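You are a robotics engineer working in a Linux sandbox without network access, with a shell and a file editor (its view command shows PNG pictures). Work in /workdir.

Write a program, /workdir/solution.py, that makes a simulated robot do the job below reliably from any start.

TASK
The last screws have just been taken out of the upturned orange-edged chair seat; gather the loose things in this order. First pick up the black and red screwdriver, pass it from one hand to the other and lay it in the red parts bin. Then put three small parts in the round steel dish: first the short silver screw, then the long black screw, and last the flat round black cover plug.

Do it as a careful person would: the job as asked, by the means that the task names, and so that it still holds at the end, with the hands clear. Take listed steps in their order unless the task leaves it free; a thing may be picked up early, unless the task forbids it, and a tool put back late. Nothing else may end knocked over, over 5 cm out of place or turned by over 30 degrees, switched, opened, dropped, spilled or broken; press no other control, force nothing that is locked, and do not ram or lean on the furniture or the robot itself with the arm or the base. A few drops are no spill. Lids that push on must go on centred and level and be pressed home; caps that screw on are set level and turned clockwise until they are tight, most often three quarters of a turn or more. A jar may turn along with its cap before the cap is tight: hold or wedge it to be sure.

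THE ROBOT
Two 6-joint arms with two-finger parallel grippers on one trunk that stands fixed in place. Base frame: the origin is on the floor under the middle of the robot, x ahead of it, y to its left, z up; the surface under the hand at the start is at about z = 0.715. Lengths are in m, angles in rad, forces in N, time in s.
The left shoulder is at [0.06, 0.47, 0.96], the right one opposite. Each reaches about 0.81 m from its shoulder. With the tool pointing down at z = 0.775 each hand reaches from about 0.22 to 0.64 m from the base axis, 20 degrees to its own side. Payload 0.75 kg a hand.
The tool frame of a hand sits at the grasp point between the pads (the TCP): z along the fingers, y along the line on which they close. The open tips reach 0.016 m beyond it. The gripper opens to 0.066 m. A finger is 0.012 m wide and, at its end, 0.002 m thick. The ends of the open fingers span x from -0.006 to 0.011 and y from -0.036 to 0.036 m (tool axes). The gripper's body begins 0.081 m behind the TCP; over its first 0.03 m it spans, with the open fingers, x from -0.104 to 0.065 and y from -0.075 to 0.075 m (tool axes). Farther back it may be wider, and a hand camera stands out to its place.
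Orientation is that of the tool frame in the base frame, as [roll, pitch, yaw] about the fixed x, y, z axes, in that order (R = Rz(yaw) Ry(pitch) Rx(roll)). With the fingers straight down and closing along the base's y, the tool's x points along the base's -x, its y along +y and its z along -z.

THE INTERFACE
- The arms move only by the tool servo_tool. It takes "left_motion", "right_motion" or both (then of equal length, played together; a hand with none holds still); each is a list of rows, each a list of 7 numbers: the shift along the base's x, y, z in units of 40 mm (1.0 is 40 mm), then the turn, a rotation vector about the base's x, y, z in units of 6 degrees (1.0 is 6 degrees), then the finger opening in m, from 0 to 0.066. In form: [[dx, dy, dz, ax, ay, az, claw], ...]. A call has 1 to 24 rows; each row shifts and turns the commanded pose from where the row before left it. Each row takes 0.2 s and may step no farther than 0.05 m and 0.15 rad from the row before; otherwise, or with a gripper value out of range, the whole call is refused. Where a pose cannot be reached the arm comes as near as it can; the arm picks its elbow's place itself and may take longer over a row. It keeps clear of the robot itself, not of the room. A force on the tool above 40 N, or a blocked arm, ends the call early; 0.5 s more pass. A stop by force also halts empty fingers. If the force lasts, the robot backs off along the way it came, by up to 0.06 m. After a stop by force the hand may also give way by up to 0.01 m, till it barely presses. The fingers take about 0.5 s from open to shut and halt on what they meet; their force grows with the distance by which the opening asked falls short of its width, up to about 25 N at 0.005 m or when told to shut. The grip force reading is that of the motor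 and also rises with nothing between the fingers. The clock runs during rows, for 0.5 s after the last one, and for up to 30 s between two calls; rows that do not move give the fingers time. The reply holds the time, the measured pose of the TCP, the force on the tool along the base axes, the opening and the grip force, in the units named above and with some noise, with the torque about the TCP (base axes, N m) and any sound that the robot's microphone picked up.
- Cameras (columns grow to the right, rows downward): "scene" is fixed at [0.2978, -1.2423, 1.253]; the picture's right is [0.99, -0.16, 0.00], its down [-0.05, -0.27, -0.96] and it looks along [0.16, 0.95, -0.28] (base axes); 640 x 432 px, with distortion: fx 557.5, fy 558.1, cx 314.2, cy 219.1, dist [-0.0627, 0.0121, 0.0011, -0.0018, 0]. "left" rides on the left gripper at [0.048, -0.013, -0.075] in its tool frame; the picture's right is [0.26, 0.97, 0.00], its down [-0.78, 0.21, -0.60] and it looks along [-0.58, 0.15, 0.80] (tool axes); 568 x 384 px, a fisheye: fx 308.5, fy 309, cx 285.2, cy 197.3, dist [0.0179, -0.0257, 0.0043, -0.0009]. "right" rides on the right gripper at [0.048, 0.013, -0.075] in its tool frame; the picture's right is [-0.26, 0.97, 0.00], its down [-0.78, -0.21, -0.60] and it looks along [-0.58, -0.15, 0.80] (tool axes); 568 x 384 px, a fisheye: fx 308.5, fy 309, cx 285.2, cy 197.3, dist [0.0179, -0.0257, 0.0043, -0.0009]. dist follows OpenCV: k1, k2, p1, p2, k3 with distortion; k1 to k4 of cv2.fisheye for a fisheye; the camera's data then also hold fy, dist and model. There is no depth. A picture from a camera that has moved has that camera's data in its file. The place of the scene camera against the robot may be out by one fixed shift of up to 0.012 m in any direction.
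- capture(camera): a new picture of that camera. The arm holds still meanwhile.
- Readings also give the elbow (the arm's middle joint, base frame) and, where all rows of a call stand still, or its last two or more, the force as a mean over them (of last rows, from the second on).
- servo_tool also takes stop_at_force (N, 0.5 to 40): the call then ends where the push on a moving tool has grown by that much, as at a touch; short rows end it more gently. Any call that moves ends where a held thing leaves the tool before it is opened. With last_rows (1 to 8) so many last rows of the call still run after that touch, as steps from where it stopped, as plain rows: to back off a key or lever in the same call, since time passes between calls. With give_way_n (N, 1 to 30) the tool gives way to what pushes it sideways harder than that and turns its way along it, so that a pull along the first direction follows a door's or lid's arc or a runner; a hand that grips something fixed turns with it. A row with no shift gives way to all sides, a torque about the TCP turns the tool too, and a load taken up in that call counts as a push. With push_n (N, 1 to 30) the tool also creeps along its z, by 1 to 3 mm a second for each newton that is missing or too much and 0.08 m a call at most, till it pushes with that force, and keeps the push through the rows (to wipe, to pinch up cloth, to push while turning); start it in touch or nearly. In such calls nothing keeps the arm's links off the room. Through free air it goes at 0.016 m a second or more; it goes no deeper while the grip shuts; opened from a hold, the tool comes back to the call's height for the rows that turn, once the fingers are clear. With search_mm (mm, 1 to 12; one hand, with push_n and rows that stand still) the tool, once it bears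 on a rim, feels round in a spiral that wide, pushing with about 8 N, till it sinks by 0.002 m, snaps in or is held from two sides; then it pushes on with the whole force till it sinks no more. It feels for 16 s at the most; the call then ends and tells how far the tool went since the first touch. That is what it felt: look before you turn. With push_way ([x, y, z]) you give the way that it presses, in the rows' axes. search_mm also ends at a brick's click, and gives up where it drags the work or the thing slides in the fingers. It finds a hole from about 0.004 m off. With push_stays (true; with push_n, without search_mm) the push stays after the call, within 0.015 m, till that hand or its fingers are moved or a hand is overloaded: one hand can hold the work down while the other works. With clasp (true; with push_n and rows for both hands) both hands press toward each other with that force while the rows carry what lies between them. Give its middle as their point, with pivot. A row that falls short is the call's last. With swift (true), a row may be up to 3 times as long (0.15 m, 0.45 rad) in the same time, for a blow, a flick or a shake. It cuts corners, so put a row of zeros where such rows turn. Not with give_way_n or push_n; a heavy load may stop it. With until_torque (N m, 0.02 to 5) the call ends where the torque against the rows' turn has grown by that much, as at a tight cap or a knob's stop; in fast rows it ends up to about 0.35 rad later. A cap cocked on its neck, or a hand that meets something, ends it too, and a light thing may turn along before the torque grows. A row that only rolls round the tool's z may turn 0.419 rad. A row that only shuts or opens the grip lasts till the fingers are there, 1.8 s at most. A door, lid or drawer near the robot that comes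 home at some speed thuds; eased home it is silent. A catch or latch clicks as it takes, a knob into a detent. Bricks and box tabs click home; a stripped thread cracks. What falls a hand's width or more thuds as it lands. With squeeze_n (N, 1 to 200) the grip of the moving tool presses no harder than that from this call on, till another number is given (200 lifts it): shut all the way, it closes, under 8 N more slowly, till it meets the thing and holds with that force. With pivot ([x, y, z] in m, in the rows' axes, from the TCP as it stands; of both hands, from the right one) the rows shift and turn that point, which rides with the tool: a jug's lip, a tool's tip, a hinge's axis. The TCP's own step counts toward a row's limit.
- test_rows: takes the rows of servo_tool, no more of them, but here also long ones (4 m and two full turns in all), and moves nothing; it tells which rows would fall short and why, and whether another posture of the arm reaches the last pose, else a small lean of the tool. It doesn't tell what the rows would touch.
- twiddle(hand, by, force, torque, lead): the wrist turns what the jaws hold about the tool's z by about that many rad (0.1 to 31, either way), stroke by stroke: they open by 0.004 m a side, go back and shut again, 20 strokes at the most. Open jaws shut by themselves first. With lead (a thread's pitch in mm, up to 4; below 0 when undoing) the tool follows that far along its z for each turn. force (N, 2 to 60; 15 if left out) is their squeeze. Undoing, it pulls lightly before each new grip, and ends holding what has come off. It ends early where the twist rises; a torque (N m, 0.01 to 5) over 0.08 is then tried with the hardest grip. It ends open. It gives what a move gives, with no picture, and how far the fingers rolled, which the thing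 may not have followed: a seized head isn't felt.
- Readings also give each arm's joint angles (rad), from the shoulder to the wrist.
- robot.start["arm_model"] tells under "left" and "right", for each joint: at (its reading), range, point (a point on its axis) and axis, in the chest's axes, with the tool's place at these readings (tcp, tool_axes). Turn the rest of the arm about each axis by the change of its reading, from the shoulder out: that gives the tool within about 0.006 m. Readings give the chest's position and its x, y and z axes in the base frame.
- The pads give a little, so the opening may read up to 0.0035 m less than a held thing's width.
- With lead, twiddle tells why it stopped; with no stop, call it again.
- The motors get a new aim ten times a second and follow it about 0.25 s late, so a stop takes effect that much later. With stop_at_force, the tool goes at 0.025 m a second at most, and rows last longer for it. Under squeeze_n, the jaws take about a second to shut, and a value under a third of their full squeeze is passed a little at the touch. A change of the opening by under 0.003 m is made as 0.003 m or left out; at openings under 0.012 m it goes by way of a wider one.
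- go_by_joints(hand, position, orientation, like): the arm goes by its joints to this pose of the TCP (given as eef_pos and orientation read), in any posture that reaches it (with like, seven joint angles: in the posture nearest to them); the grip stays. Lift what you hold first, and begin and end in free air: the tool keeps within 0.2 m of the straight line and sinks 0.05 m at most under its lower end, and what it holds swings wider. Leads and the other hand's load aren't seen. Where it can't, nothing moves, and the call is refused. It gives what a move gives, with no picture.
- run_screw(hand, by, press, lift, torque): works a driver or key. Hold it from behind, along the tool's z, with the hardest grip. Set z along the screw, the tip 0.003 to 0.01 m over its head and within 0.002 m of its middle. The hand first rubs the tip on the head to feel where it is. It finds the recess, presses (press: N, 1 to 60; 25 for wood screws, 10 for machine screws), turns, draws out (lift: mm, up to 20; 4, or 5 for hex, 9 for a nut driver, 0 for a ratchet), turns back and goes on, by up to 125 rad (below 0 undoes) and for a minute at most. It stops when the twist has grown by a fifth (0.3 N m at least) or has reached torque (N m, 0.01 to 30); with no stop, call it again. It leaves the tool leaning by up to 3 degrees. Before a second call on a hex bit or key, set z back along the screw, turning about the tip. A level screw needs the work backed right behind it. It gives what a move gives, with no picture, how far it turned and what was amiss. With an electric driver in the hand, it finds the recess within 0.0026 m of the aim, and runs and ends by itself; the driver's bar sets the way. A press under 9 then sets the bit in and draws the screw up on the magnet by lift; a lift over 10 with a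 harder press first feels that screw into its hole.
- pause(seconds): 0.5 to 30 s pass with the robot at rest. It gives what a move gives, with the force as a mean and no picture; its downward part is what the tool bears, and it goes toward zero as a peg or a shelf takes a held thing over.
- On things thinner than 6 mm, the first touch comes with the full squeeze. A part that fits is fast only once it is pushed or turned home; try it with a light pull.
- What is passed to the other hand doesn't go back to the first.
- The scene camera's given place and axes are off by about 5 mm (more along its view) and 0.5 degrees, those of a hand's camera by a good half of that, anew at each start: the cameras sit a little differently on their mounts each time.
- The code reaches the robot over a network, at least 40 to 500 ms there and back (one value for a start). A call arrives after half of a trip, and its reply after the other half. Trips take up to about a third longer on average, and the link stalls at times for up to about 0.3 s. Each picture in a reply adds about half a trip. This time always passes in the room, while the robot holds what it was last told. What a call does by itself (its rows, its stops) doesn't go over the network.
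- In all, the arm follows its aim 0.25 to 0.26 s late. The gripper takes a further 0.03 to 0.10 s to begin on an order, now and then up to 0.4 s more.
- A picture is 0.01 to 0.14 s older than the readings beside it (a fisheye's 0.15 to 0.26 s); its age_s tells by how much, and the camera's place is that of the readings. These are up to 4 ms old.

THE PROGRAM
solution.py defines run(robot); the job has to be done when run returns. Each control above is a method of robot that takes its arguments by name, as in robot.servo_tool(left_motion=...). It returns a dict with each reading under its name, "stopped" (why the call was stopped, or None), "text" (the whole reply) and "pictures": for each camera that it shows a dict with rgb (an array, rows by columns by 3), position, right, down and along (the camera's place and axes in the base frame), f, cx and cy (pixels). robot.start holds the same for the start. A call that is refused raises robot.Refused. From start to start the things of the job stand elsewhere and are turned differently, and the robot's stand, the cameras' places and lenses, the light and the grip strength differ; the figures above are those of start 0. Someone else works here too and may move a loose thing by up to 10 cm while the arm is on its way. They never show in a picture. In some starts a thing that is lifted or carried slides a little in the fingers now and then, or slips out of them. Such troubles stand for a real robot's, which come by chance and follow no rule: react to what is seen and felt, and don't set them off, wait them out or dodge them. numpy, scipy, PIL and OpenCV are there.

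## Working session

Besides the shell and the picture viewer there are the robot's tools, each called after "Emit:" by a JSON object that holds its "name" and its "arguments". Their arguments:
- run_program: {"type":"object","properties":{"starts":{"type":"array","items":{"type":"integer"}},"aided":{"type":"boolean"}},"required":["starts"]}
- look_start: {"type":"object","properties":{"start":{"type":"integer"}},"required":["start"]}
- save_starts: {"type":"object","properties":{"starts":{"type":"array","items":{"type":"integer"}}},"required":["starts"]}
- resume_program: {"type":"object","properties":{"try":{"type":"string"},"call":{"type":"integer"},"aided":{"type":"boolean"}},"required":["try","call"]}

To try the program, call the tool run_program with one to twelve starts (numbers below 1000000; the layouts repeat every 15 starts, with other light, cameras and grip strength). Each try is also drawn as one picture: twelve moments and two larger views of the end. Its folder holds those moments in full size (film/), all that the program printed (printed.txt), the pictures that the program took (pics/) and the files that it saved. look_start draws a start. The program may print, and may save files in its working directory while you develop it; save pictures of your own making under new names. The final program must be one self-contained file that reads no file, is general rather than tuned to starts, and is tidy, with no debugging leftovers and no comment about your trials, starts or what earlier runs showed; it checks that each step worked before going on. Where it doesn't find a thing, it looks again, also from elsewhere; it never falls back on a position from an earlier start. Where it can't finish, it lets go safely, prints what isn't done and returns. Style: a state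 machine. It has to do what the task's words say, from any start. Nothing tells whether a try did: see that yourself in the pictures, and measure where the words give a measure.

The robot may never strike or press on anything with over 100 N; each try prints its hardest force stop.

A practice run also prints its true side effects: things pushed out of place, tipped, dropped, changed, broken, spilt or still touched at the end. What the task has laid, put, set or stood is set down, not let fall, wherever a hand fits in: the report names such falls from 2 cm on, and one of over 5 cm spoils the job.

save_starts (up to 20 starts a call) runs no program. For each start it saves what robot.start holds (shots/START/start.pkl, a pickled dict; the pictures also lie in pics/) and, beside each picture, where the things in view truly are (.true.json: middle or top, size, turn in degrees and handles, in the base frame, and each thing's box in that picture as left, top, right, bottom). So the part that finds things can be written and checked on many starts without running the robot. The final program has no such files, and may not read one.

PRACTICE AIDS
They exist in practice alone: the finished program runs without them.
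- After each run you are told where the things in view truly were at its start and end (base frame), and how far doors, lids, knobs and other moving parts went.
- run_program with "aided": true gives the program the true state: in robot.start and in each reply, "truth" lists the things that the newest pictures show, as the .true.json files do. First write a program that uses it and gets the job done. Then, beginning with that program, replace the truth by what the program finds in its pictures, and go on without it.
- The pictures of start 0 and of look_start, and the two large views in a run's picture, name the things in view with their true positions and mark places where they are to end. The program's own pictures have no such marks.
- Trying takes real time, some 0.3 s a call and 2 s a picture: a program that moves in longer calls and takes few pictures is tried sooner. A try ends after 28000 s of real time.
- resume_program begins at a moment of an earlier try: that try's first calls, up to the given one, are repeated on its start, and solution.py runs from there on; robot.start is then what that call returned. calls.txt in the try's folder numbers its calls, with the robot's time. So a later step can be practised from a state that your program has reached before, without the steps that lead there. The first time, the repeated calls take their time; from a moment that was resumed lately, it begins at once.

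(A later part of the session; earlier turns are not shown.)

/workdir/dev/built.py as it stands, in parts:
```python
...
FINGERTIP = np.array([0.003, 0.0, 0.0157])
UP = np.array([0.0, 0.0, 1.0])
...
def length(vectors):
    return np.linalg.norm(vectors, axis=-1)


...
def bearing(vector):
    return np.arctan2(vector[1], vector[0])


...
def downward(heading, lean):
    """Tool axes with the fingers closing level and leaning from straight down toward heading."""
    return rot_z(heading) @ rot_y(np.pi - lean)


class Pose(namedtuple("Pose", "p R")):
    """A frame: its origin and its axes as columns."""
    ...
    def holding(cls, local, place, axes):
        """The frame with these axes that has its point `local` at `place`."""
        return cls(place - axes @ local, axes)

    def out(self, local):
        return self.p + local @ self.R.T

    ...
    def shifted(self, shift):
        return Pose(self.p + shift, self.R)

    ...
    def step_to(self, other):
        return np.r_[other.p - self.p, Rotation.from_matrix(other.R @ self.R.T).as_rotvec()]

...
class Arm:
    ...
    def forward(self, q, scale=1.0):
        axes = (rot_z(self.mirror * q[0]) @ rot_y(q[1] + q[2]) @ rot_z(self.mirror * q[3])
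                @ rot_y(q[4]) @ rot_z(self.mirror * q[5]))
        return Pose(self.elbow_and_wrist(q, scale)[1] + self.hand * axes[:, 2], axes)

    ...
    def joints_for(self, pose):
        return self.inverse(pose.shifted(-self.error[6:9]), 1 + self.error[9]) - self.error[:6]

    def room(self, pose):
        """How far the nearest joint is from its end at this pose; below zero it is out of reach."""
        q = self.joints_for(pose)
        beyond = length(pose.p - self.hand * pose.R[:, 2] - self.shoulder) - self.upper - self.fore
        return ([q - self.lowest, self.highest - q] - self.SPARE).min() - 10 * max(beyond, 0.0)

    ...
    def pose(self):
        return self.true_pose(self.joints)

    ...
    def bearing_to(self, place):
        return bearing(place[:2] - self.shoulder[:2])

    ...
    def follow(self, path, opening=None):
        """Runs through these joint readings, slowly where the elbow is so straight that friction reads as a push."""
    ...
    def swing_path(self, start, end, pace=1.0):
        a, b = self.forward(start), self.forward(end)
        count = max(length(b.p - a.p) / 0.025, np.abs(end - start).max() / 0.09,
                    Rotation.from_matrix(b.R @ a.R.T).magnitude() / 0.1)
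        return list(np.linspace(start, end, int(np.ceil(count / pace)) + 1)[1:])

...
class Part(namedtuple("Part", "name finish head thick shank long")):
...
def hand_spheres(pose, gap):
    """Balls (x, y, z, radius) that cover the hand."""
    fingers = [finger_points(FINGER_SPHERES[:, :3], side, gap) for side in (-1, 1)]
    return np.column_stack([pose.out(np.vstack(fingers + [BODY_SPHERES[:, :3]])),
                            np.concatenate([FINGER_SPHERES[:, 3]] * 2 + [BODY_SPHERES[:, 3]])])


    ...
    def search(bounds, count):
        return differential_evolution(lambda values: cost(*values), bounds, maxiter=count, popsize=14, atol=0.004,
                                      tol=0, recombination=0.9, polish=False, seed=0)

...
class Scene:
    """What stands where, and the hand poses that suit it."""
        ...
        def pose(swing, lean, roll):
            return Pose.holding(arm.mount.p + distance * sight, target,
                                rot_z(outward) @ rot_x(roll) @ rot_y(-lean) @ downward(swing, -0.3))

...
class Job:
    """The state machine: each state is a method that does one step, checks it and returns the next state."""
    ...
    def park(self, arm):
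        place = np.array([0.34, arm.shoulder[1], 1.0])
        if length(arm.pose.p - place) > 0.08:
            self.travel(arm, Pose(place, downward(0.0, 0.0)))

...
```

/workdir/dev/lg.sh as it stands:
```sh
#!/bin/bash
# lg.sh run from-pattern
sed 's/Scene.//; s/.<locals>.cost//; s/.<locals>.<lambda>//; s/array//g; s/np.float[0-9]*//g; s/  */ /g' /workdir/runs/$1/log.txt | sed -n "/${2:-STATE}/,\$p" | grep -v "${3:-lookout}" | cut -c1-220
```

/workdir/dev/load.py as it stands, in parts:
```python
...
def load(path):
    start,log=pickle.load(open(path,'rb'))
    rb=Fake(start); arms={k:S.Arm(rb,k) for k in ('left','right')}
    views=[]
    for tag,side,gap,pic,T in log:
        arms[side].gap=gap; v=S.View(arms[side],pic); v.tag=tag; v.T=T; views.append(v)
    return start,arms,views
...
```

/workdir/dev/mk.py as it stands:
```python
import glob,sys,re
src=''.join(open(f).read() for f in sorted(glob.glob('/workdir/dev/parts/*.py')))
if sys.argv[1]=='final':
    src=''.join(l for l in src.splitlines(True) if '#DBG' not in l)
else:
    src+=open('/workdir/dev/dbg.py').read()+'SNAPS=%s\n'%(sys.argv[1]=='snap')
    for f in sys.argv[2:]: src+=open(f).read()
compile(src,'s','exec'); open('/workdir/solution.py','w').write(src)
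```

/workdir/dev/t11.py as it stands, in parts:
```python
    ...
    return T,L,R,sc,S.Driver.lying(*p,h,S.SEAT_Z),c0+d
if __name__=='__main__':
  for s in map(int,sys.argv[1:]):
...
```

Emit:
{"name": "run_program", "arguments": {"starts": [20,21,9,10,11,12,13,14]}}

```text
start 20: the program ran to its end; ended at 420 s after 153 calls; force stops 0; side effects: none; picture: runs/019_start20/film.png
truly, at the start (base frame, m): cross-head screwdriver middle [0.566, 0.157, 0.808], turned -172.0 degrees; parts bin middle [0.691, -0.323, 0.777], turned -39.0 degrees; short screw middle [0.4, 0.089, 0.802], turned -90.0 degrees; parts dish middle [0.345, -0.258, 0.727], turned 138.0 degrees; long screw middle [0.419, -0.031, 0.8], turned -90.0 degrees; cover plug middle [0.282, -0.014, 0.719], turned 44.0 degrees; front left wheel pair middle [0.35, 0.868, 0.964], turned to 0.0 degrees (shut 0.0, open 360.0); castor middle [0.373, 0.884, 0.965], turned -70.0 degrees; front right castor hole middle [0.587, 0.853, 0.981], turned to 0.0 degrees (shut 0.0, open 360.0); castor middle [0.293, 0.975, 0.965], turned -120.0 degrees; front right wheel pair middle [0.266, 0.982, 0.964], turned to 0.0 degrees (shut 0.0, open 360.0); washer middle [0.3, -0.361, 0.716], turned -90.0 degrees
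truly, at the end (base frame, m): cross-head screwdriver middle [0.667, -0.343, 0.762], turned -143.0 degrees; parts bin middle [0.691, -0.323, 0.778], turned -39.0 degrees; short screw middle [0.335, -0.253, 0.724], turned -116.0 degrees; parts dish middle [0.345, -0.255, 0.727], turned 138.0 degrees; long screw middle [0.345, -0.277, 0.724], turned -44.0 degrees; cover plug middle [0.368, -0.254, 0.723], turned 79.0 degrees; washer middle [0.3, -0.361, 0.716], turned -90.0 degrees; back left armrest hole middle [0.522, 0.261, 0.787], slid to -0.0 (shut 0.0, open 0.0); front left wheel pair middle [0.35, 0.868, 0.964], turned to 0.0 degrees (shut 0.0, open 360.0); castor middle [0.373, 0.884, 0.965], turned -70.0 degrees; seat plate middle [0.595, -0.685, 0.746], turned -90.0 degrees; tilt tension knob middle [0.647, -0.685, 0.764], turned to 0.0 degrees (shut 0.0, open 720.0)
truly, parts that move: front left wheel pair turns from 0 (shut) to 360 (open) degrees: 0 at the start, 0 to 0 on the way, 0 at the end; front right castor hole turns from 0 (shut) to 360 (open) degrees: 0 at the start, 0 to 0 on the way, 0 at the end; front right wheel pair turns from 0 (shut) to 360 (open) degrees: 0 at the start, 0 to 0 on the way, 0 at the end; front left armrest hole slides from 0 (shut) to 0 (open) mm: -0 at the start, -0 to -0 on the way, -0 at the end; front right armrest hole slides from 0 (shut) to 0 (open) mm: -0 at the start, -0 to -0 on the way, -0 at the end; front left plate hole slides from 0 (shut) to 0 (open) mm: -0 at the start, -0 to -0 on the way, -0 at the end; front right plate hole slides from 0 (shut) to 0 (open) mm: -0 at the start, -0 to -0 on the way, -0 at the end; back right armrest hole slides from 0 (shut) to 0 (open) mm: -0 at the start, -0 to -0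 on the way, -0 at the end
pick_driver: the left arm stopped short (stopped in row 6 (left hand): the held thing left the tool; the commanded pose is now the measured one)
All put away.

start 21: the program ran to its end; ended at 384 s after 103 calls; force stops 0; side effects: screwdriver is still touched; picture: runs/019_start21/film.png
truly, at the start (base frame, m): cross-head screwdriver middle [0.716, 0.268, 0.808], turned -172.0 degrees; parts bin middle [0.713, -0.304, 0.777], turned -89.0 degrees; short screw middle [0.55, 0.2, 0.802], turned -90.0 degrees; parts dish middle [0.467, -0.162, 0.727], turned 168.0 degrees; long screw middle [0.569, 0.08, 0.8], turned -90.0 degrees; cover plug middle [0.313, -0.102, 0.719], turned 15.0 degrees; front left wheel pair middle [0.4, 0.918, 0.964], turned to 0.0 degrees (shut 0.0, open 360.0); castor middle [0.423, 0.934, 0.965], turned -70.0 degrees; washer middle [0.45, -0.25, 0.716], turned -90.0 degrees; castor middle [0.343, 1.025, 0.965], turned -120.0 degrees; front right wheel pair middle [0.316, 1.032, 0.964], turned to 0.0 degrees (shut 0.0, open 360.0); front right castor hole middle [0.637, 0.903, 0.981], turned to 0.0 degrees (shut 0.0, open 360.0)
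truly, at the end (base frame, m): cross-head screwdriver middle [0.338, -0.468, 1.005], turned -2.0 degrees; parts bin middle [0.713, -0.304, 0.777], turned -89.0 degrees; short screw middle [0.55, 0.2, 0.802], turned -90.0 degrees; parts dish middle [0.467, -0.162, 0.727], turned 168.0 degrees; long screw middle [0.569, 0.08, 0.8], turned -90.0 degrees; cover plug middle [0.313, -0.102, 0.719], turned 15.0 degrees; washer middle [0.45, -0.25, 0.716], turned -90.0 degrees; back left armrest hole middle [0.672, 0.372, 0.787], slid to -0.0 (shut 0.0, open 0.0); seat plate middle [0.645, -0.635, 0.746], turned -90.0 degrees; front left wheel pair middle [0.4, 0.918, 0.964], turned to 0.0 degrees (shut 0.0, open 360.0)
truly, parts that move: front left wheel pair turns from 0 (shut) to 360 (open) degrees: 0 at the start, 0 to 0 on the way, 0 at the end; front right wheel pair turns from 0 (shut) to 360 (open) degrees: 0 at the start, 0 to 0 on the way, 0 at the end; front right castor hole turns from 0 (shut) to 360 (open) degrees: 0 at the start, 0 to 0 on the way, 0 at the end; front right armrest hole slides from 0 (shut) to 0 (open) mm: -0 at the start, -0 to -0 on the way, -0 at the end; front left armrest hole slides from 0 (shut) to 0 (open) mm: -0 at the start, -0 to -0 on the way, -0 at the end; tilt tension knob turns from 0 (shut) to 720 (open) degrees: 0 at the start, 0 to 0 on the way, 0 at the end; front left plate hole slides from 0 (shut) to 0 (open) mm: -0 at the start, -0 to -0 on the way, -0 at the end; front right plate hole slides from 0 (shut) to 0 (open) mm: -0 at the start, -0 to -0 on the way, -0 at the end
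lay_driver: the bin is no longer where it was
lay_driver: the bin is no longer where it was
lay_driver: the bin is no longer where it was
lay_driver: the bin is no longer where it was
give_up: there is no room to put the screwdriver down
Not put away: screwdriver, short silver screw, long black screw, cover plug

start 9: the program ran to its end; ended at 388 s after 143 calls; force stops 0; side effects: none; picture: runs/019_start9/film.png
truly, at the start (base frame, m): cross-head screwdriver middle [0.616, 0.071, 0.808], turned -172.0 degrees; parts bin middle [0.603, -0.369, 0.777], turned 163.0 degrees; short screw middle [0.45, 0.003, 0.802], turned -90.0 degrees; parts dish middle [0.4, -0.338, 0.727], turned -59.0 degrees; long screw middle [0.469, -0.117, 0.8], turned -90.0 degrees; cover plug middle [0.284, -0.248, 0.719], turned 73.0 degrees; front left wheel pair middle [0.4, 0.918, 0.964], turned to 0.0 degrees (shut 0.0, open 360.0); castor middle [0.423, 0.934, 0.965], turned -70.0 degrees; front right castor hole middle [0.637, 0.903, 0.981], turned to 0.0 degrees (shut 0.0, open 360.0)
truly, at the end (base frame, m): cross-head screwdriver middle [0.62, -0.359, 0.76], turned 65.0 degrees; parts bin middle [0.603, -0.369, 0.778], turned 163.0 degrees; short screw middle [0.433, -0.33, 0.724], turned -87.0 degrees; parts dish middle [0.4, -0.338, 0.727], turned -59.0 degrees; long screw middle [0.39, -0.326, 0.724], turned -67.0 degrees; cover plug middle [0.402, -0.361, 0.723], turned 42.0 degrees; washer middle [0.35, -0.447, 0.716], turned -90.0 degrees; front left armrest hole middle [0.408, 0.119, 0.787], slid to -0.0001 (shut 0.0, open 0.0); back left armrest hole middle [0.572, 0.175, 0.787], slid to -0.0001 (shut 0.0, open 0.0); seat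 plate middle [0.645, -0.635, 0.746], turned -90.0 degrees
truly, parts that move: front left wheel pair turns from 0 (shut) to 360 (open) degrees: 0 at the start, 0 to 0 on the way, 0 at the end; front right castor hole turns from 0 (shut) to 360 (open) degrees: 0 at the start, 0 to 0 on the way, 0 at the end; front left plate hole slides from 0 (shut) to 0 (open) mm: -0 at the start, -0.1 to -0 on the way, -0.1 at the end; front left armrest hole slides from 0 (shut) to 0 (open) mm: -0 at the start, -0.1 to -0 on the way, -0.1 at the end; front right plate hole slides from 0 (shut) to 0 (open) mm: -0 at the start, -0 to -0 on the way, -0 at the end; front right armrest hole slides from 0 (shut) to 0 (open) mm: -0 at the start, -0.1 to -0 on the way, -0.1 at the end; tilt tension knob turns from 0 (shut) to 720 (open) degrees: 0 at the start, 0 to 0 on the way, 0 at the end; back left armrest hole slides from 0 (shut) to 0 (open) mm: -0 at the start, -0.1 to -0 on the way, -0.1 at the end
All put away.

start 10: the program ran to its end; ended at 565 s after 217 calls; force stops 0; side effects: none; picture: runs/019_start10/film.png
truly, at the start (base frame, m): cross-head screwdriver middle [0.566, 0.304, 0.808], turned -172.0 degrees; parts bin middle [0.677, -0.263, 0.777], turned 30.0 degrees; short screw middle [0.4, 0.236, 0.802], turned -90.0 degrees; parts dish middle [0.378, -0.121, 0.727], turned -84.0 degrees; long screw middle [0.419, 0.116, 0.8], turned -90.0 degrees; cover plug middle [0.222, -0.02, 0.719], turned -83.0 degrees; washer middle [0.3, -0.214, 0.716], turned -90.0 degrees; chair seat middle [0.584, 0.246, 0.763], turned -90.0 degrees
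truly, at the end (base frame, m): cross-head screwdriver middle [0.684, -0.216, 0.806], turned 28.0 degrees; parts bin middle [0.677, -0.263, 0.778], turned 30.0 degrees; short screw middle [0.369, -0.146, 0.724], turned -63.0 degrees; parts dish middle [0.378, -0.121, 0.727], turned -84.0 degrees; long screw middle [0.383, -0.113, 0.724], turned 136.0 degrees; cover plug middle [0.222, -0.02, 0.719], turned -83.0 degrees; front left armrest hole middle [0.358, 0.352, 0.787], slid to -0.0 (shut 0.0, open 0.0); washer middle [0.3, -0.214, 0.716], turned -90.0 degrees; front right armrest hole middle [0.358, 0.14, 0.787], slid to -0.0 (shut 0.0, open 0.0); seat plate middle [0.595, -0.635, 0.746], turned -90.0 degrees; chair seat middle [0.584, 0.246, 0.763], turned -90.0 degrees; tilt tension knob middle [0.647, -0.635, 0.764], turned to 0.0 degrees (shut 0.0, open 720.0)
truly, parts that move: tilt tension knob turns from 0 (shut) to 720 (open) degrees: 0 at the start, 0 to 0 on the way, 0 at the end; front right armrest hole slides from 0 (shut) to 0 (open) mm: -0 at the start, -0 to -0 on the way, -0 at the end; front left plate hole slides from 0 (shut) to 0 (open) mm: -0 at the start, -0 to -0 on the way, -0 at the end; front right plate hole slides from 0 (shut) to 0 (open) mm: -0 at the start, -0 to -0 on the way, -0 at the end; back right armrest hole slides from 0 (shut) to 0 (open) mm: -0 at the start, -0 to -0 on the way, -0 at the end; front left armrest hole slides from 0 (shut) to 0 (open) mm: -0 at the start, -0 to -0 on the way, -0 at the end; back left armrest hole slides from 0 (shut) to 0 (open) mm: -0 at the start, -0 to -0 on the way, -0 at the end; back right plate hole slides from 0 (shut) to 0 (open) mm: -0 at the start, -0 to -0 on the way, -0 at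 the end
pick_part: the right arm stopped short (None)
pick_part: the right arm stopped short (None)
pick_part: the right arm stopped short (None)
pick_part: the right arm stopped short (None)
Not put away: cover plug

start 11: the program ran to its end; ended at 806 s after 276 calls; force stops 0; side effects: short screw was dropped, not set down; short screw was let fall 67 cm into its place; picture: runs/019_start11/film.png
truly, at the start (base frame, m): cross-head screwdriver middle [0.573, 0.268, 0.808], turned -172.0 degrees; parts bin middle [0.556, -0.228, 0.777], turned -173.0 degrees; short screw middle [0.407, 0.2, 0.802], turned -90.0 degrees; parts dish middle [0.366, -0.168, 0.727], turned -83.0 degrees; long screw middle [0.426, 0.08, 0.8], turned -90.0 degrees; cover plug middle [0.259, -0.151, 0.719], turned 38.0 degrees; washer middle [0.307, -0.25, 0.716], turned -90.0 degrees
truly, at the end (base frame, m): cross-head screwdriver middle [0.549, -0.216, 0.76], turned 97.0 degrees; parts bin middle [0.556, -0.228, 0.778], turned -173.0 degrees; parts dish middle [0.366, -0.168, 0.727], turned -83.0 degrees; long screw middle [0.426, 0.08, 0.8], turned -90.0 degrees; cover plug middle [0.259, -0.151, 0.719], turned 38.0 degrees; back left armrest hole middle [0.529, 0.372, 0.787], slid to -0.0 (shut 0.0, open 0.0); washer middle [0.307, -0.25, 0.716], turned -90.0 degrees; back left plate hole middle [0.675, 0.278, 0.787], slid to -0.0 (shut 0.0, open 0.0); chair seat middle [0.591, 0.21, 0.763], turned -90.0 degrees; seat plate middle [0.645, -0.635, 0.746], turned -90.0 degrees
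truly, parts that move: front right plate hole slides from 0 (shut) to 0 (open) mm: -0 at the start, -0 to -0 on the way, -0 at the end; front left armrest hole slides from 0 (shut) to 0 (open) mm: -0 at the start, -0 to -0 on the way, -0 at the end; back right armrest hole slides from 0 (shut) to 0 (open) mm: -0 at the start, -0 to -0 on the way, -0 at the end; front right armrest hole slides from 0 (shut) to 0 (open) mm: -0 at the start, -0 to -0 on the way, -0 at the end; front left plate hole slides from 0 (shut) to 0 (open) mm: -0 at the start, -0 to -0 on the way, -0 at the end; back left armrest hole slides from 0 (shut) to 0 (open) mm: -0 at the start, -0 to -0 on the way, -0 at the end; tilt tension knob turns from 0 (shut) to 720 (open) degrees: 0 at the start, 0 to 0 on the way, 0 at the end; back right plate hole slides from 0 (shut) to 0 (open) mm: -0 at the start, -0 to -0 on the way, -0 at the end
bring_nearer: the left arm stopped short (None)
find_part: the short silver screw is not in sight
find_part: the short silver screw is not in sight
find_part: the short silver screw is not in sight
Not put away: short silver screw, long black screw, cover plug

start 12: the program ran to its end; ended at 481 s after 188 calls; force stops 0; side effects: none; picture: runs/019_start12/film.png
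truly, at the start (base frame, m): cross-head screwdriver middle [0.534, 0.268, 0.808], turned -172.0 degrees; parts bin middle [0.602, -0.271, 0.777], turned -171.0 degrees; short screw middle [0.368, 0.2, 0.802], turned -90.0 degrees; parts dish middle [0.39, -0.213, 0.727], turned -55.0 degrees; long screw middle [0.387, 0.08, 0.8], turned -90.0 degrees; cover plug middle [0.229, 0.05, 0.719], turned 177.0 degrees; washer middle [0.268, -0.25, 0.716], turned -90.0 degrees; chair seat middle [0.552, 0.21, 0.763], turned -90.0 degrees
truly, at the end (base frame, m): cross-head screwdriver middle [0.604, -0.256, 0.761], turned 105.0 degrees; parts bin middle [0.603, -0.277, 0.778], turned -172.0 degrees; short screw middle [0.397, -0.197, 0.724], turned -132.0 degrees; parts dish middle [0.389, -0.211, 0.727], turned -56.0 degrees; long screw middle [0.381, -0.228, 0.724], turned -107.0 degrees; cover plug middle [0.229, 0.05, 0.719], turned 177.0 degrees; front left armrest hole middle [0.326, 0.316, 0.787], slid to -0.0 (shut 0.0, open 0.0); back left armrest hole middle [0.49, 0.372, 0.787], slid to -0.0 (shut 0.0, open 0.0); front left plate hole middle [0.416, 0.278, 0.787], slid to -0.0 (shut 0.0, open 0.0); washer middle [0.268, -0.25, 0.716], turned -90.0 degrees; front right plate hole middle [0.416, 0.142, 0.787], slid to -0.0 (shut 0.0, open 0.0); seat plate middle [0.595, -0.635, 0.746], turned -90.0 degrees; chair seat middle [0.552, 0.21, 0.763], turned -90.0 degrees; tilt tension knob middle [0.647, -0.635, 0.764], turned to 0.0 degrees (shut 0.0, open 720.0); front right armrest hole middle [0.326, 0.104, 0.787], slid to -0.0 (shut 0.0, open 0.0)
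truly, parts that move: front left wheel pair turns from 0 (shut) to 360 (open) degrees: 0 at the start, 0 to 0 on the way, 0 at the end; tilt tension knob turns from 0 (shut) to 720 (open) degrees: 0 at the start, 0 to 0 on the way, 0 at the end; front right armrest hole slides from 0 (shut) to 0 (open) mm: -0 at the start, -0 to -0 on the way, -0 at the end; front left plate hole slides from 0 (shut) to 0 (open) mm: -0 at the start, -0 to -0 on the way, -0 at the end; front right plate hole slides from 0 (shut) to 0 (open) mm: -0 at the start, -0 to -0 on the way, -0 at the end; back right armrest hole slides from 0 (shut) to 0 (open) mm: -0 at the start, -0 to -0 on the way, -0 at the end; front left armrest hole slides from 0 (shut) to 0 (open) mm: -0 at the start, -0 to -0 on the way, -0 at the end; back left armrest hole slides from 0 (shut) to 0 (open) mm: -0 at the start, -0 to -0 on the way, -0 at the end
lay_driver: the bin is no longer where it was
pick_part: the right fingers shut to 0 mm, which is no proper hold
pick_part: the right arm stopped short (None)
pick_part: the right arm stopped short (None)
pick_part: the right fingers shut to 0 mm, which is no proper hold
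Not put away: cover plug

start 13: the program ran to its end; ended at 465 s after 148 calls; force stops 0; side effects: none; picture: runs/019_start13/film.png
truly, at the start (base frame, m): cross-head screwdriver middle [0.557, 0.268, 0.808], turned -172.0 degrees; parts bin middle [0.639, -0.237, 0.777], turned 139.0 degrees; short screw middle [0.391, 0.2, 0.802], turned -90.0 degrees; parts dish middle [0.32, -0.159, 0.727], turned 67.0 degrees; long screw middle [0.41, 0.08, 0.8], turned -90.0 degrees; cover plug middle [0.268, 0.033, 0.719], turned -166.0 degrees; front left wheel pair middle [0.4, 0.918, 0.964], turned to 0.0 degrees (shut 0.0, open 360.0); castor middle [0.423, 0.934, 0.965], turned -70.0 degrees; castor middle [0.343, 1.025, 0.965], turned -120.0 degrees; front right wheel pair middle [0.316, 1.032, 0.964], turned to 0.0 degrees (shut 0.0, open 360.0); front right castor hole middle [0.637, 0.903, 0.981], turned to 0.0 degrees (shut 0.0, open 360.0); washer middle [0.291, -0.25, 0.716], turned -90.0 degrees
truly, at the end (base frame, m): cross-head screwdriver middle [0.633, -0.269, 0.791], turned -132.0 degrees; parts bin middle [0.642, -0.234, 0.778], turned 139.0 degrees; short screw middle [0.339, -0.159, 0.727], turned -127.0 degrees; parts dish middle [0.319, -0.16, 0.727], turned 67.0 degrees; long screw middle [0.314, -0.168, 0.724], turned -24.0 degrees; cover plug middle [0.314, -0.137, 0.723], turned 176.0 degrees; front left armrest hole middle [0.349, 0.316, 0.787], slid to -0.0 (shut 0.0, open 0.0); front left plate hole middle [0.439, 0.278, 0.787], slid to -0.0 (shut 0.0, open 0.0); washer middle [0.291, -0.25, 0.716], turned -90.0 degrees; front right armrest hole middle [0.349, 0.104, 0.787], slid to -0.0 (shut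 0.0, open 0.0); chair seat middle [0.575, 0.21, 0.763], turned -90.0 degrees; seat plate middle [0.645, -0.635, 0.746], turned -90.0 degrees
truly, parts that move: front left wheel pair turns from 0 (shut) to 360 (open) degrees: 0 at the start, 0 to 0 on the way, 0 at the end; front right wheel pair turns from 0 (shut) to 360 (open) degrees: 0 at the start, 0 to 0 on the way, 0 at the end; front right castor hole turns from 0 (shut) to 360 (open) degrees: 0 at the start, 0 to 0 on the way, 0 at the end; front left plate hole slides from 0 (shut) to 0 (open) mm: -0 at the start, -0 to -0 on the way, -0 at the end; front right plate hole slides from 0 (shut) to 0 (open) mm: -0 at the start, -0 to -0 on the way, -0 at the end; front left armrest hole slides from 0 (shut) to 0 (open) mm: -0 at the start, -0 to -0 on the way, -0 at the end; back right armrest hole slides from 0 (shut) to 0 (open) mm: -0 at the start, -0 to -0 on the way, -0 at the end; front right armrest hole slides from 0 (shut) to 0 (open) mm: -0 at the start, -0 to -0 on the way, -0 at the end
All put away.

start 14: the program ran to its end; ended at 372 s after 136 calls; force stops 0; side effects: none; picture: runs/019_start14/film.png
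truly, at the start (base frame, m): cross-head screwdriver middle [0.616, 0.143, 0.808], turned -172.0 degrees; parts bin middle [0.606, -0.389, 0.777], turned 57.0 degrees; short screw middle [0.45, 0.075, 0.802], turned -90.0 degrees; parts dish middle [0.383, -0.253, 0.727], turned -93.0 degrees; long screw middle [0.469, -0.045, 0.8], turned -90.0 degrees; cover plug middle [0.299, -0.134, 0.719], turned -163.0 degrees; front left wheel pair middle [0.4, 0.868, 0.964], turned to 0.0 degrees (shut 0.0, open 360.0); castor middle [0.423, 0.883, 0.965], turned -70.0 degrees; front right castor hole middle [0.637, 0.853, 0.981], turned to 0.0 degrees (shut 0.0, open 360.0); castor middle [0.343, 0.975, 0.965], turned -120.0 degrees; front right wheel pair middle [0.316, 0.982, 0.964], turned to 0.0 degrees (shut 0.0, open 360.0); washer middle [0.35, -0.375, 0.716], turned -90.0 degrees
truly, at the end (base frame, m): cross-head screwdriver middle [0.621, -0.389, 0.76], turned -41.0 degrees; parts bin middle [0.605, -0.39, 0.777], turned 57.0 degrees; short screw middle [0.347, -0.258, 0.724], turned 1.0 degrees; parts dish middle [0.381, -0.253, 0.727], turned -92.0 degrees; long screw middle [0.395, -0.232, 0.724], turned -60.0 degrees; cover plug middle [0.38, -0.274, 0.723], turned 177.0 degrees; washer middle [0.35, -0.375, 0.716], turned -90.0 degrees; back left armrest hole middle [0.572, 0.247, 0.787], slid to -0.0001 (shut 0.0, open 0.0); front left wheel pair middle [0.4, 0.868, 0.964], turned to 0.0 degrees (shut 0.0, open 360.0); castor middle [0.423, 0.883, 0.965], turned -70.0 degrees
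truly, parts that move: front left wheel pair turns from 0 (shut) to 360 (open) degrees: 0 at the start, 0 to 0 on the way, 0 at the end; front right castor hole turns from 0 (shut) to 360 (open) degrees: 0 at the start, 0 to 0 on the way, 0 at the end; front right wheel pair turns from 0 (shut) to 360 (open) degrees: 0 at the start, 0 to 0 on the way, 0 at the end; front left armrest hole slides from 0 (shut) to 0 (open) mm: -0 at the start, -0 to -0 on the way, -0 at the end; front left plate hole slides from 0 (shut) to 0 (open) mm: -0 at the start, -0.1 to -0 on the way, -0.1 at the end; front right plate hole slides from 0 (shut) to 0 (open) mm: -0 at the start, -0 to -0 on the way, -0 at the end; back right armrest hole slides from 0 (shut) to 0 (open) mm: -0 at the start, -0 to -0 on the way, -0 at the end; front right armrest hole slides from 0 (shut) to 0 (open) mm: -0 at the start, -0.1 to -0 on the way, -0.1 at the end
All put away.
```

```bash
cd /workdir/dev && cat calls.py; ./lg.sh 019_start10 "contents" "lookout" | sed -n '/0.7162/,$p' | head -24 | cut -c1-200; echo; ./lg.sh 019_start11 "STATE find_part" "lookout" | head -24| cut -c1-200; echo;  ./lg.sh 019_start12 "contents" "lookout" | sed -n '/0.7162/,$p' | head -24 | cut -c1-200; grep -h "bin change" ../runs/01[789]*/log.txt | awk '{printf "%s ",$NF}'
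```

```text
import pickle,sys,numpy as np
np.set_printoptions(precision=3,suppress=True,linewidth=200)
d=pickle.load(open(f'/workdir/runs/{sys.argv[1]}/dump.pkl','rb'))
for n,side,kw,r in eval("d['calls'][%s]"%sys.argv[2]):
    print(n,side[0],len(kw[side+'_motion']),r[side+'_eef_pos'],r[side+'_contact_force'],np.delete(r[side+'_joint angles'],2),r[side+'_finger_gap'])
[150 420] sight [(([ 0.2216, -0.0183, 0.7162]), ([0., 0., 1.]), (0.94))]
[152 425] sight [(([ 0.1802, -0.0027, 0.7162]), ([0., 0., 1.]), (0.67))]
[154 429] sight [(([ 0.2227, -0.0193, 0.7162]), ([0., 0., 1.]), (0.98))]
[154 429] joined [ 0.2222 -0.0188 0.7162] [0. 0. 1.] 0.922383871562916
[154 429] STATE pick_part
[154 429] cheapest pinch 0.12 [1.227 0.216] 560
[157 437] shift [0. 0. 0.] 0
[158 440] approach 0.03 [-0.4 0.4 0.3]
[159 442] !! None ["right hand out of reach, approached as far as the arm can: row 2 (row 2: the arm would meet the robot's body; short by 0.004 m and 0.0 rad)", "right joints allow a turn about the t
[159 442] approach 0.01 [ 1.8 -2.4 13.5]
[160 442] !! None ["right hand out of reach, approached as far as the arm can: row 1 (row 1: the arm would meet the robot's body; short by 0.003 m and 0.0 rad)", "right joints allow a turn about the t
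[160 442] approach 0.0 [ 3.2 -4. 22.8]
[161 443] !! None ["right hand out of reach, approached as far as the arm can: row 1 (row 1: the arm would meet the robot's body; short by 0.012 m and 0.0 rad)", "right joints allow a turn about the t
[161 443] TROUBLE the right arm stopped short (None)
[161 443] STATE recover
[164 450] STATE find_part
[166 456] sight [(([ 0.2221, -0.0193, 0.7162]), ([0., 0., 1.]), (0.98))]
[168 459] sight [(([ 0.1817, -0.0028, 0.7162]), ([0., 0., 1.]), (0.68))]
[170 463] sight [(([ 0.2232, -0.0189, 0.7162]), ([0., 0., 1.]), (0.98))]
[170 463] joined [ 0.2226 -0.0191 0.7162] [0. 0. 1.] 0.9598866315174122
[170 463] STATE pick_part
[170 463] cheapest pinch 0.12 [1.221 0.214] 616
[173 471] shift [0. 0. 0.] 0
[174 474] approach 0.03 [-0.1 -1.9 0.6]

[61 212] STATE find_part
[64 221] sight [(([0.4037, 0.1954, 0.797 ]), ([0., 0., 1.]), (0.94))]
[66 224] sight [(([0.4065, 0.1991, 0.797 ]), ([0., 0., 1.]), (0.94))]
[66 224] joined [0.4049 0.197 0.809 ] [-0. -0. -1.] 0.9039371571496188
[66 224] STATE pick_part
[66 224] cheapest pinch 63.67 [-0.002 0.72 ] 728
[66 224] cheapest relay 1.14 [ 0.24 -0.017 -0.971 0.142] 2296
[66 224] cheapest pinch 0.0 [0.022 0.141] 224
[68 230] shift [-0.4473 0.0575 0. ] 1
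[69 233] approach 0.03 [-0.2 1.2 5.8]
[70 235] approach 0.01 [1. 0.3 0.4]
[71 237] approach 0.0 [-0.6 0.1 0.5]
[72 240] gap left 0.0123
[73 242] STATE bring_nearer
[75 248] !! None ["left hand out of reach, approached as far as the arm can: row 1 (row 1: the arm would meet the robot's body; short by 0.007 m and 0.0 rad)", "left joints allow a turn about the tool
[76 249] !! None ["left hand out of reach, approached as far as the arm can: row 2 (row 2: the arm would meet the robot's body; short by 0.003 m and 0.0 rad)", "left joints allow a turn about the tool
[77 250] !! None ["left hand out of reach, approached as far as the arm can: row 1 (row 1: the arm would meet the robot's body; short by 0.004 m and 0.0 rad)", "left joints allow a turn about the tool
[77 250] TROUBLE the left arm stopped short (None)
[77 250] STATE recover
[79 256] STATE bring_nearer
[81 259] !! None ["left hand out of reach, approached as far as the arm can: row 1 (row 1: the arm would meet the robot's body; short by 0.006 m and 0.0 rad)", "left joints allow a turn about the tool
[82 260] !! None ["left hand out of reach, approached as far as the arm can: row 1 (row 1: the arm would meet the robot's body; short by 0.004 m and 0.0 rad)", "left joints allow a turn about the tool
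[83 261] !! None ["left hand out of reach, approached as far as the arm can: row 1 (row 1: the arm would meet the robot's body; short by 0.004 m and 0.0 rad)", "left joints allow a turn about the tool
[83 261] release err [-2.4926 3.4634 23.0143]

[128 368] sight [(([0.2291, 0.0518, 0.7162]), ([0., 0., 1.]), (0.98))]
[130 372] sight [(([0.2289, 0.0516, 0.7162]), ([0., 0., 1.]), (0.97))]
[130 372] joined [0.229 0.0517 0.7162] [0. 0. 1.] 0.9729579605139885
[130 372] STATE pick_part
[130 372] cheapest pinch 0.24 [-1.418 -0.161] 476
[132 377] shift [ 0.0942 -0.3595 0. ] 1
[133 380] approach 0.03 [ 1.5 -0.7 2.8]
[134 382] approach 0.01 [-1.3 -0.6 0.8]
[135 382] !! None ["right hand out of reach, approached as far as the arm can: row 1 (row 1: the arm would meet the robot's body; short by 0.004 m and 0.0 rad)", "right joints allow a turn about the t
[135 382] approach 0.0 [ 0.3 -0.7 10.7]
[136 383] !! None ["right hand out of reach, approached as far as the arm can: row 1 (row 1: the arm would meet the robot's body; short by 0.014 m and 0.0 rad)", "right joints allow a turn about the t
[136 383] approach + [ 0.3 -0.6 10.7]
[137 384] !! None ["right hand out of reach, approached as far as the arm can: row 1 (row 1: the arm would meet the robot's body; short by 0.01 m and 0.017 rad)", "right joints allow a turn about the 
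[137 384] approach + [ 0.2 -0.4 10.7]
[138 385] !! None ["right hand out of reach, approached as far as the arm can: row 1 (row 1: the arm would meet the robot's body; short by 0.011 m and 0.017 rad)", "right joints allow a turn about the
[138 385] approach + [ 0.1 -0.4 10.6]
[139 387] gap right 0.0
[141 391] TROUBLE the right fingers shut to 0 mm, which is no proper hold
[141 391] STATE recover
[142 392] STATE find_part
[144 397] sight [(([0.2288, 0.0515, 0.7162]), ([0., 0., 1.]), (0.98))]
[146 401] sight [(([0.2285, 0.0515, 0.7162]), ([0., 0., 1.]), (0.98))]
[146 401] joined [0.2286 0.0515 0.7162] [0. 0. 1.] 0.9766303212811592
[146 401] STATE pick_part
28 0 5 0 23 100 32 194 0 174 26 112 625 125 32 27 122 566 558 497 452 79 
```

View /workdir/runs/019_start12/film.png

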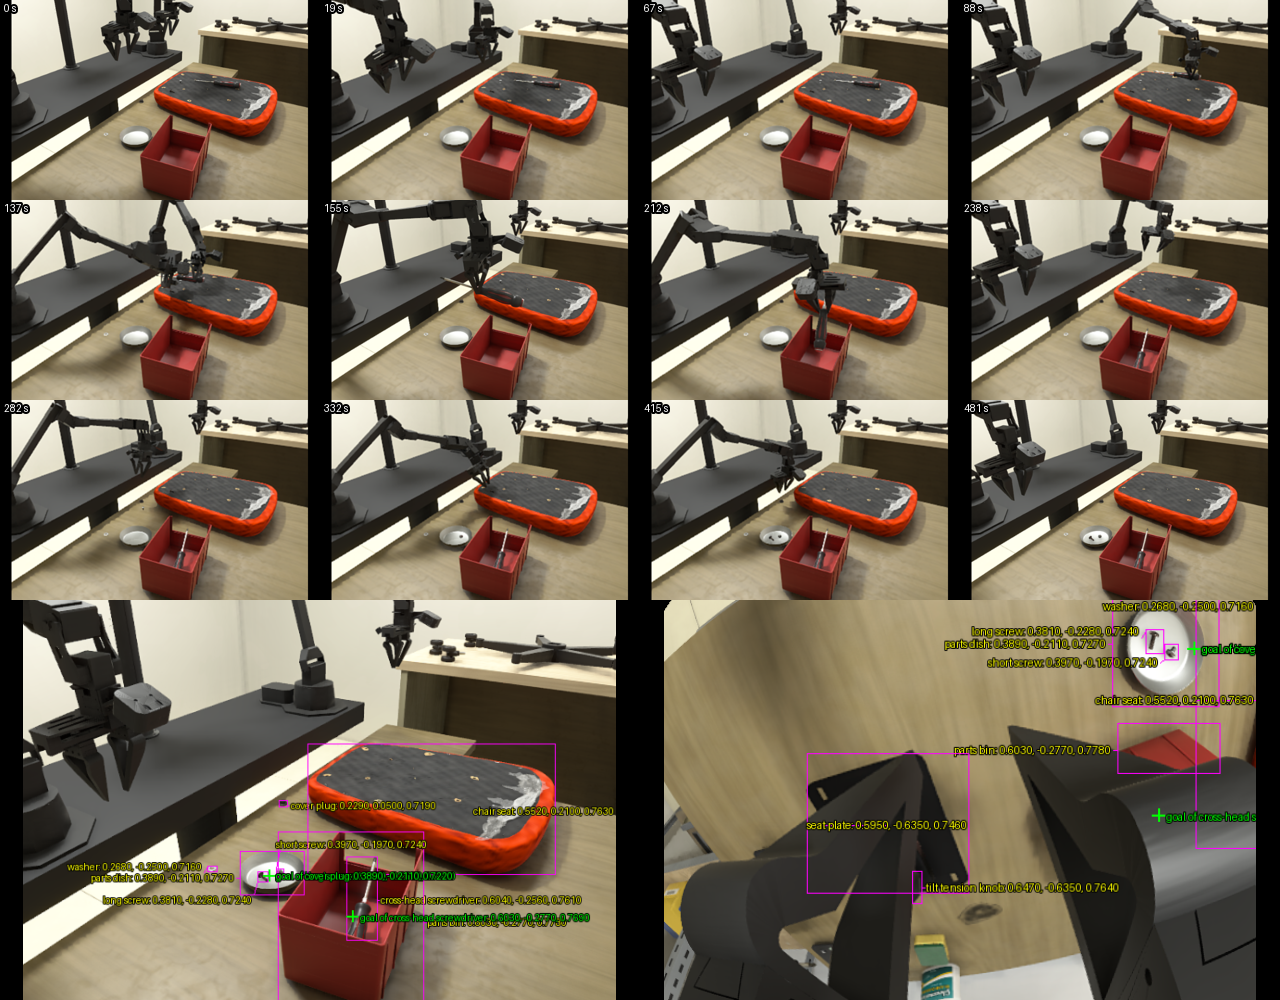

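```bash
cd /workdir/dev && cat > x5.py <<'E'
def run(robot):
    import re
    job=Job(robot); rng=np.random.default_rng(0); D=[]
    for a in job.arms:
        p=np.array([0.36,a.shoulder[1]*0.55,0.95]); a.follow(a.swing_path(a.joints,a.joints_for(Pose(p,downward(a.bearing_to(p),0)))),0.038)
        for k in range(330 if a is job.right else 120):
            y=rng.uniform(-0.2,0.1)*(1 if a is job.right else -1); z=rng.choice([0.72,0.72,0.72,0.75,0.79,0.83]); sw=rng.uniform(-2.6,2.6); lean=rng.uniform(-0.5,0.6); gap=rng.choice([0.0,0.038,0.038,0.066])
            p=np.array([0.345,y,z]); R=downward(a.bearing_to(np.array([0.25,y]))+sw,lean); pose=Pose.holding(FINGERTIP,p,R)
            if min(a.room(pose),a.room(pose.shifted([-0.13,0,0])))<0: continue
            rows=[]; c=a.command
            for q in np.linspace(a.joints,a.joints_for(pose),3)[1:]:
                s=c.step_to(a.forward(q)); c=a.forward(q); rows.append([*(s[:3]/0.04),*(np.degrees(s[3:])/6),float(gap)])
            rows+=[[-0.007/0.04,0,0,0,0,0,float(gap)]]*22
            r=robot.test_rows(**{a.side+'_motion':rows})
            D.append((a.side,tuple(pose),gap,sw,lean,r['text']))
            if len(D)<3: print({k:str(v)[:500] for k,v in r.items()})
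        job.park(a)
    _pk.dump(D,open('keep.pkl','wb'))
E
python mk.py log x5.py
```

```text
(no output)
```

Emit:
{"name": "run_program", "arguments": {"starts": [12], "aided": true}}

```text
start 12: the program ran to its end; ended at 33 s after 341 calls; force stops 0; side effects: none; picture: runs/020_start12/film.png
truly, at the start (base frame, m): cross-head screwdriver middle [0.534, 0.268, 0.808], turned -172.0 degrees; parts bin middle [0.602, -0.271, 0.777], turned -171.0 degrees; short screw middle [0.368, 0.2, 0.802], turned -90.0 degrees; parts dish middle [0.39, -0.213, 0.727], turned -55.0 degrees; long screw middle [0.387, 0.08, 0.8], turned -90.0 degrees; cover plug middle [0.229, 0.05, 0.719], turned 177.0 degrees; washer middle [0.268, -0.25, 0.716], turned -90.0 degrees; chair seat middle [0.552, 0.21, 0.763], turned -90.0 degrees
truly, at the end (base frame, m): cross-head screwdriver middle [0.534, 0.268, 0.808], turned -172.0 degrees; parts bin middle [0.602, -0.271, 0.777], turned -171.0 degrees; short screw middle [0.368, 0.2, 0.802], turned -90.0 degrees; parts dish middle [0.39, -0.213, 0.727], turned -55.0 degrees; long screw middle [0.387, 0.08, 0.8], turned -90.0 degrees; cover plug middle [0.229, 0.05, 0.719], turned 177.0 degrees; washer middle [0.268, -0.25, 0.716], turned -90.0 degrees; seat plate middle [0.595, -0.635, 0.746], turned -90.0 degrees; chair seat middle [0.552, 0.21, 0.763], turned -90.0 degrees; tilt tension knob middle [0.647, -0.635, 0.764], turned to 0.0 degrees (shut 0.0, open 720.0); front left wheel pair middle [0.35, 0.918, 0.964], turned to 0.0 degrees (shut 0.0, open 360.0)
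truly, parts that move: front left wheel pair turns from 0 (shut) to 360 (open) degrees: 0 at the start, 0 to 0 on the way, 0 at the end; tilt tension knob turns from 0 (shut) to 720 (open) degrees: 0 at the start, 0 to 0 on the way, 0 at the end
{'stopped': 'None', 'text': "left hand would fall short: row 4, 5, 6, 7, 8, 9, 10, 11, 12, 13, 14, 15, 16, 17, 18, 19, 20, 21, 22, 23, 24 (row 4: the arm would meet the robot's body; short by 0.005 m and 0.0 rad; no clear posture reaches the last pose from here)", 'left hand would fall short': "row 4, 5, 6, 7, 8, 9, 10, 11, 12, 13, 14, 15, 16, 17, 18, 19, 20, 21, 22, 23, 24 (row 4: the arm would meet the robot's body; short by 0.005 m and 0.0 rad; no clear posture reaches the last pose from here)", 'truth': "[{'name': 'cross-head screwdriver', 'centre': [0.534, 0.268, 0.808], 'size': [0.234, 0.033, 0.033], 'yaw': -172.0, 'tilt': 3, 'foot_top_z': [0.785, 0.83]}, {'name': 'parts bin', 'centre': [0.602, -0.271, 0.777], 'size': [0.15, 0.235, 0.125], 'yaw': -171.0, 'tilt': 0, 'foot_top_z': [0.715, 0.84], 'handles': [[0.584, -0.158, 0.78]]}, {'name': 'short screw', 'centre': [0.368, 0.2, 0.802], 'size': [0.014, 0.014, 0.016], 'yaw': -90.0, 'tilt': 0, 'foot_top_z': [0.795, 0.81]}, {'name': 'parts dish', 'c", 'pictures': '{}'}
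{'stopped': 'None', 'text': "left hand would fall short: row 16, 17, 18, 19, 20, 21, 22, 23, 24 (row 16: the arm would meet the robot's body; short by 0.009 m and 0.0 rad; no clear posture reaches the last pose from here)", 'left hand would fall short': "row 16, 17, 18, 19, 20, 21, 22, 23, 24 (row 16: the arm would meet the robot's body; short by 0.009 m and 0.0 rad; no clear posture reaches the last pose from here)", 'truth': "[{'name': 'cross-head screwdriver', 'centre': [0.534, 0.268, 0.808], 'size': [0.234, 0.033, 0.033], 'yaw': -172.0, 'tilt': 3, 'foot_top_z': [0.785, 0.83]}, {'name': 'parts bin', 'centre': [0.602, -0.271, 0.777], 'size': [0.15, 0.235, 0.125], 'yaw': -171.0, 'tilt': 0, 'foot_top_z': [0.715, 0.84], 'handles': [[0.584, -0.158, 0.78]]}, {'name': 'short screw', 'centre': [0.368, 0.2, 0.802], 'size': [0.014, 0.014, 0.016], 'yaw': -90.0, 'tilt': 0, 'foot_top_z': [0.795, 0.81]}, {'name': 'parts dish', 'c", 'pictures': '{}'}
```

```bash
cd /workdir/dev && export OMP_NUM_THREADS=1 && cat > t25.py <<'E'
from load import *
from built import *
import re
D=pickle.load(open('/workdir/runs/020_start12/keep.pkl','rb')); E=[]
for side,pose,gap,sw,lean,text in D:
    pose=Pose(*pose); m=re.search(r"\(row (\d+): ([^;]*); short by ([\d.]+)",text)
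    if m and "body" not in m[2]: continue
    if m and int(m[1])<3: continue
    sh=0.007*22 if not m else 0.007*(int(m[1])-2)-float(m[3])
    E.append((side,pose.shifted([-sh,0,0]),gap,sw,lean,m is None))
if __name__=='__main__':
    import matplotlib; matplotlib.use('Agg'); import matplotlib.pyplot as plt
    print(len(D),len(E),sum(e[5] for e in E))
    f,ax=plt.subplots(2,2,figsize=(14,9))
    hd=np.array([np.degrees(bearing(np.cross(e[1].R[:,1],UP))) for e in E]); tip=np.array([e[1].out(FINGERTIP) for e in E]); ln=np.array([e[4] for e in E])
    cl=[]
    for e in E:
        s=hand_spheres(e[1],e[2]); cl.append((length(np.maximum(s[:,:3:2]-Scene.STAND,0))-s[:,3]).min())
    lo=tip[:,2]<0.73
    plt.colorbar(ax[0,0].scatter(hd[lo],tip[lo,0],c=ln[lo],cmap='jet')); plt.colorbar(ax[0,1].scatter(hd,cl,c=tip[:,2],cmap='jet'))
    plt.colorbar(ax[1,0].scatter(hd[lo],np.array(cl)[lo],c=ln[lo],cmap='jet')); plt.colorbar(ax[1,1].scatter(hd,cl,c=[e[2] for e in E],cmap='jet'))
    for a in ax.ravel(): a.grid()
    plt.tight_layout(); plt.savefig('m.png',dpi=90)
E
python t25.py
```

```text
Traceback (most recent call last):
  File "/workdir/dev/t25.py", line 12, in <module>
    import matplotlib; matplotlib.use('Agg'); import matplotlib.pyplot as plt
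    ^^^^^^^^^^^^^^^^^
ModuleNotFoundError: No module named 'matplotlib'
```

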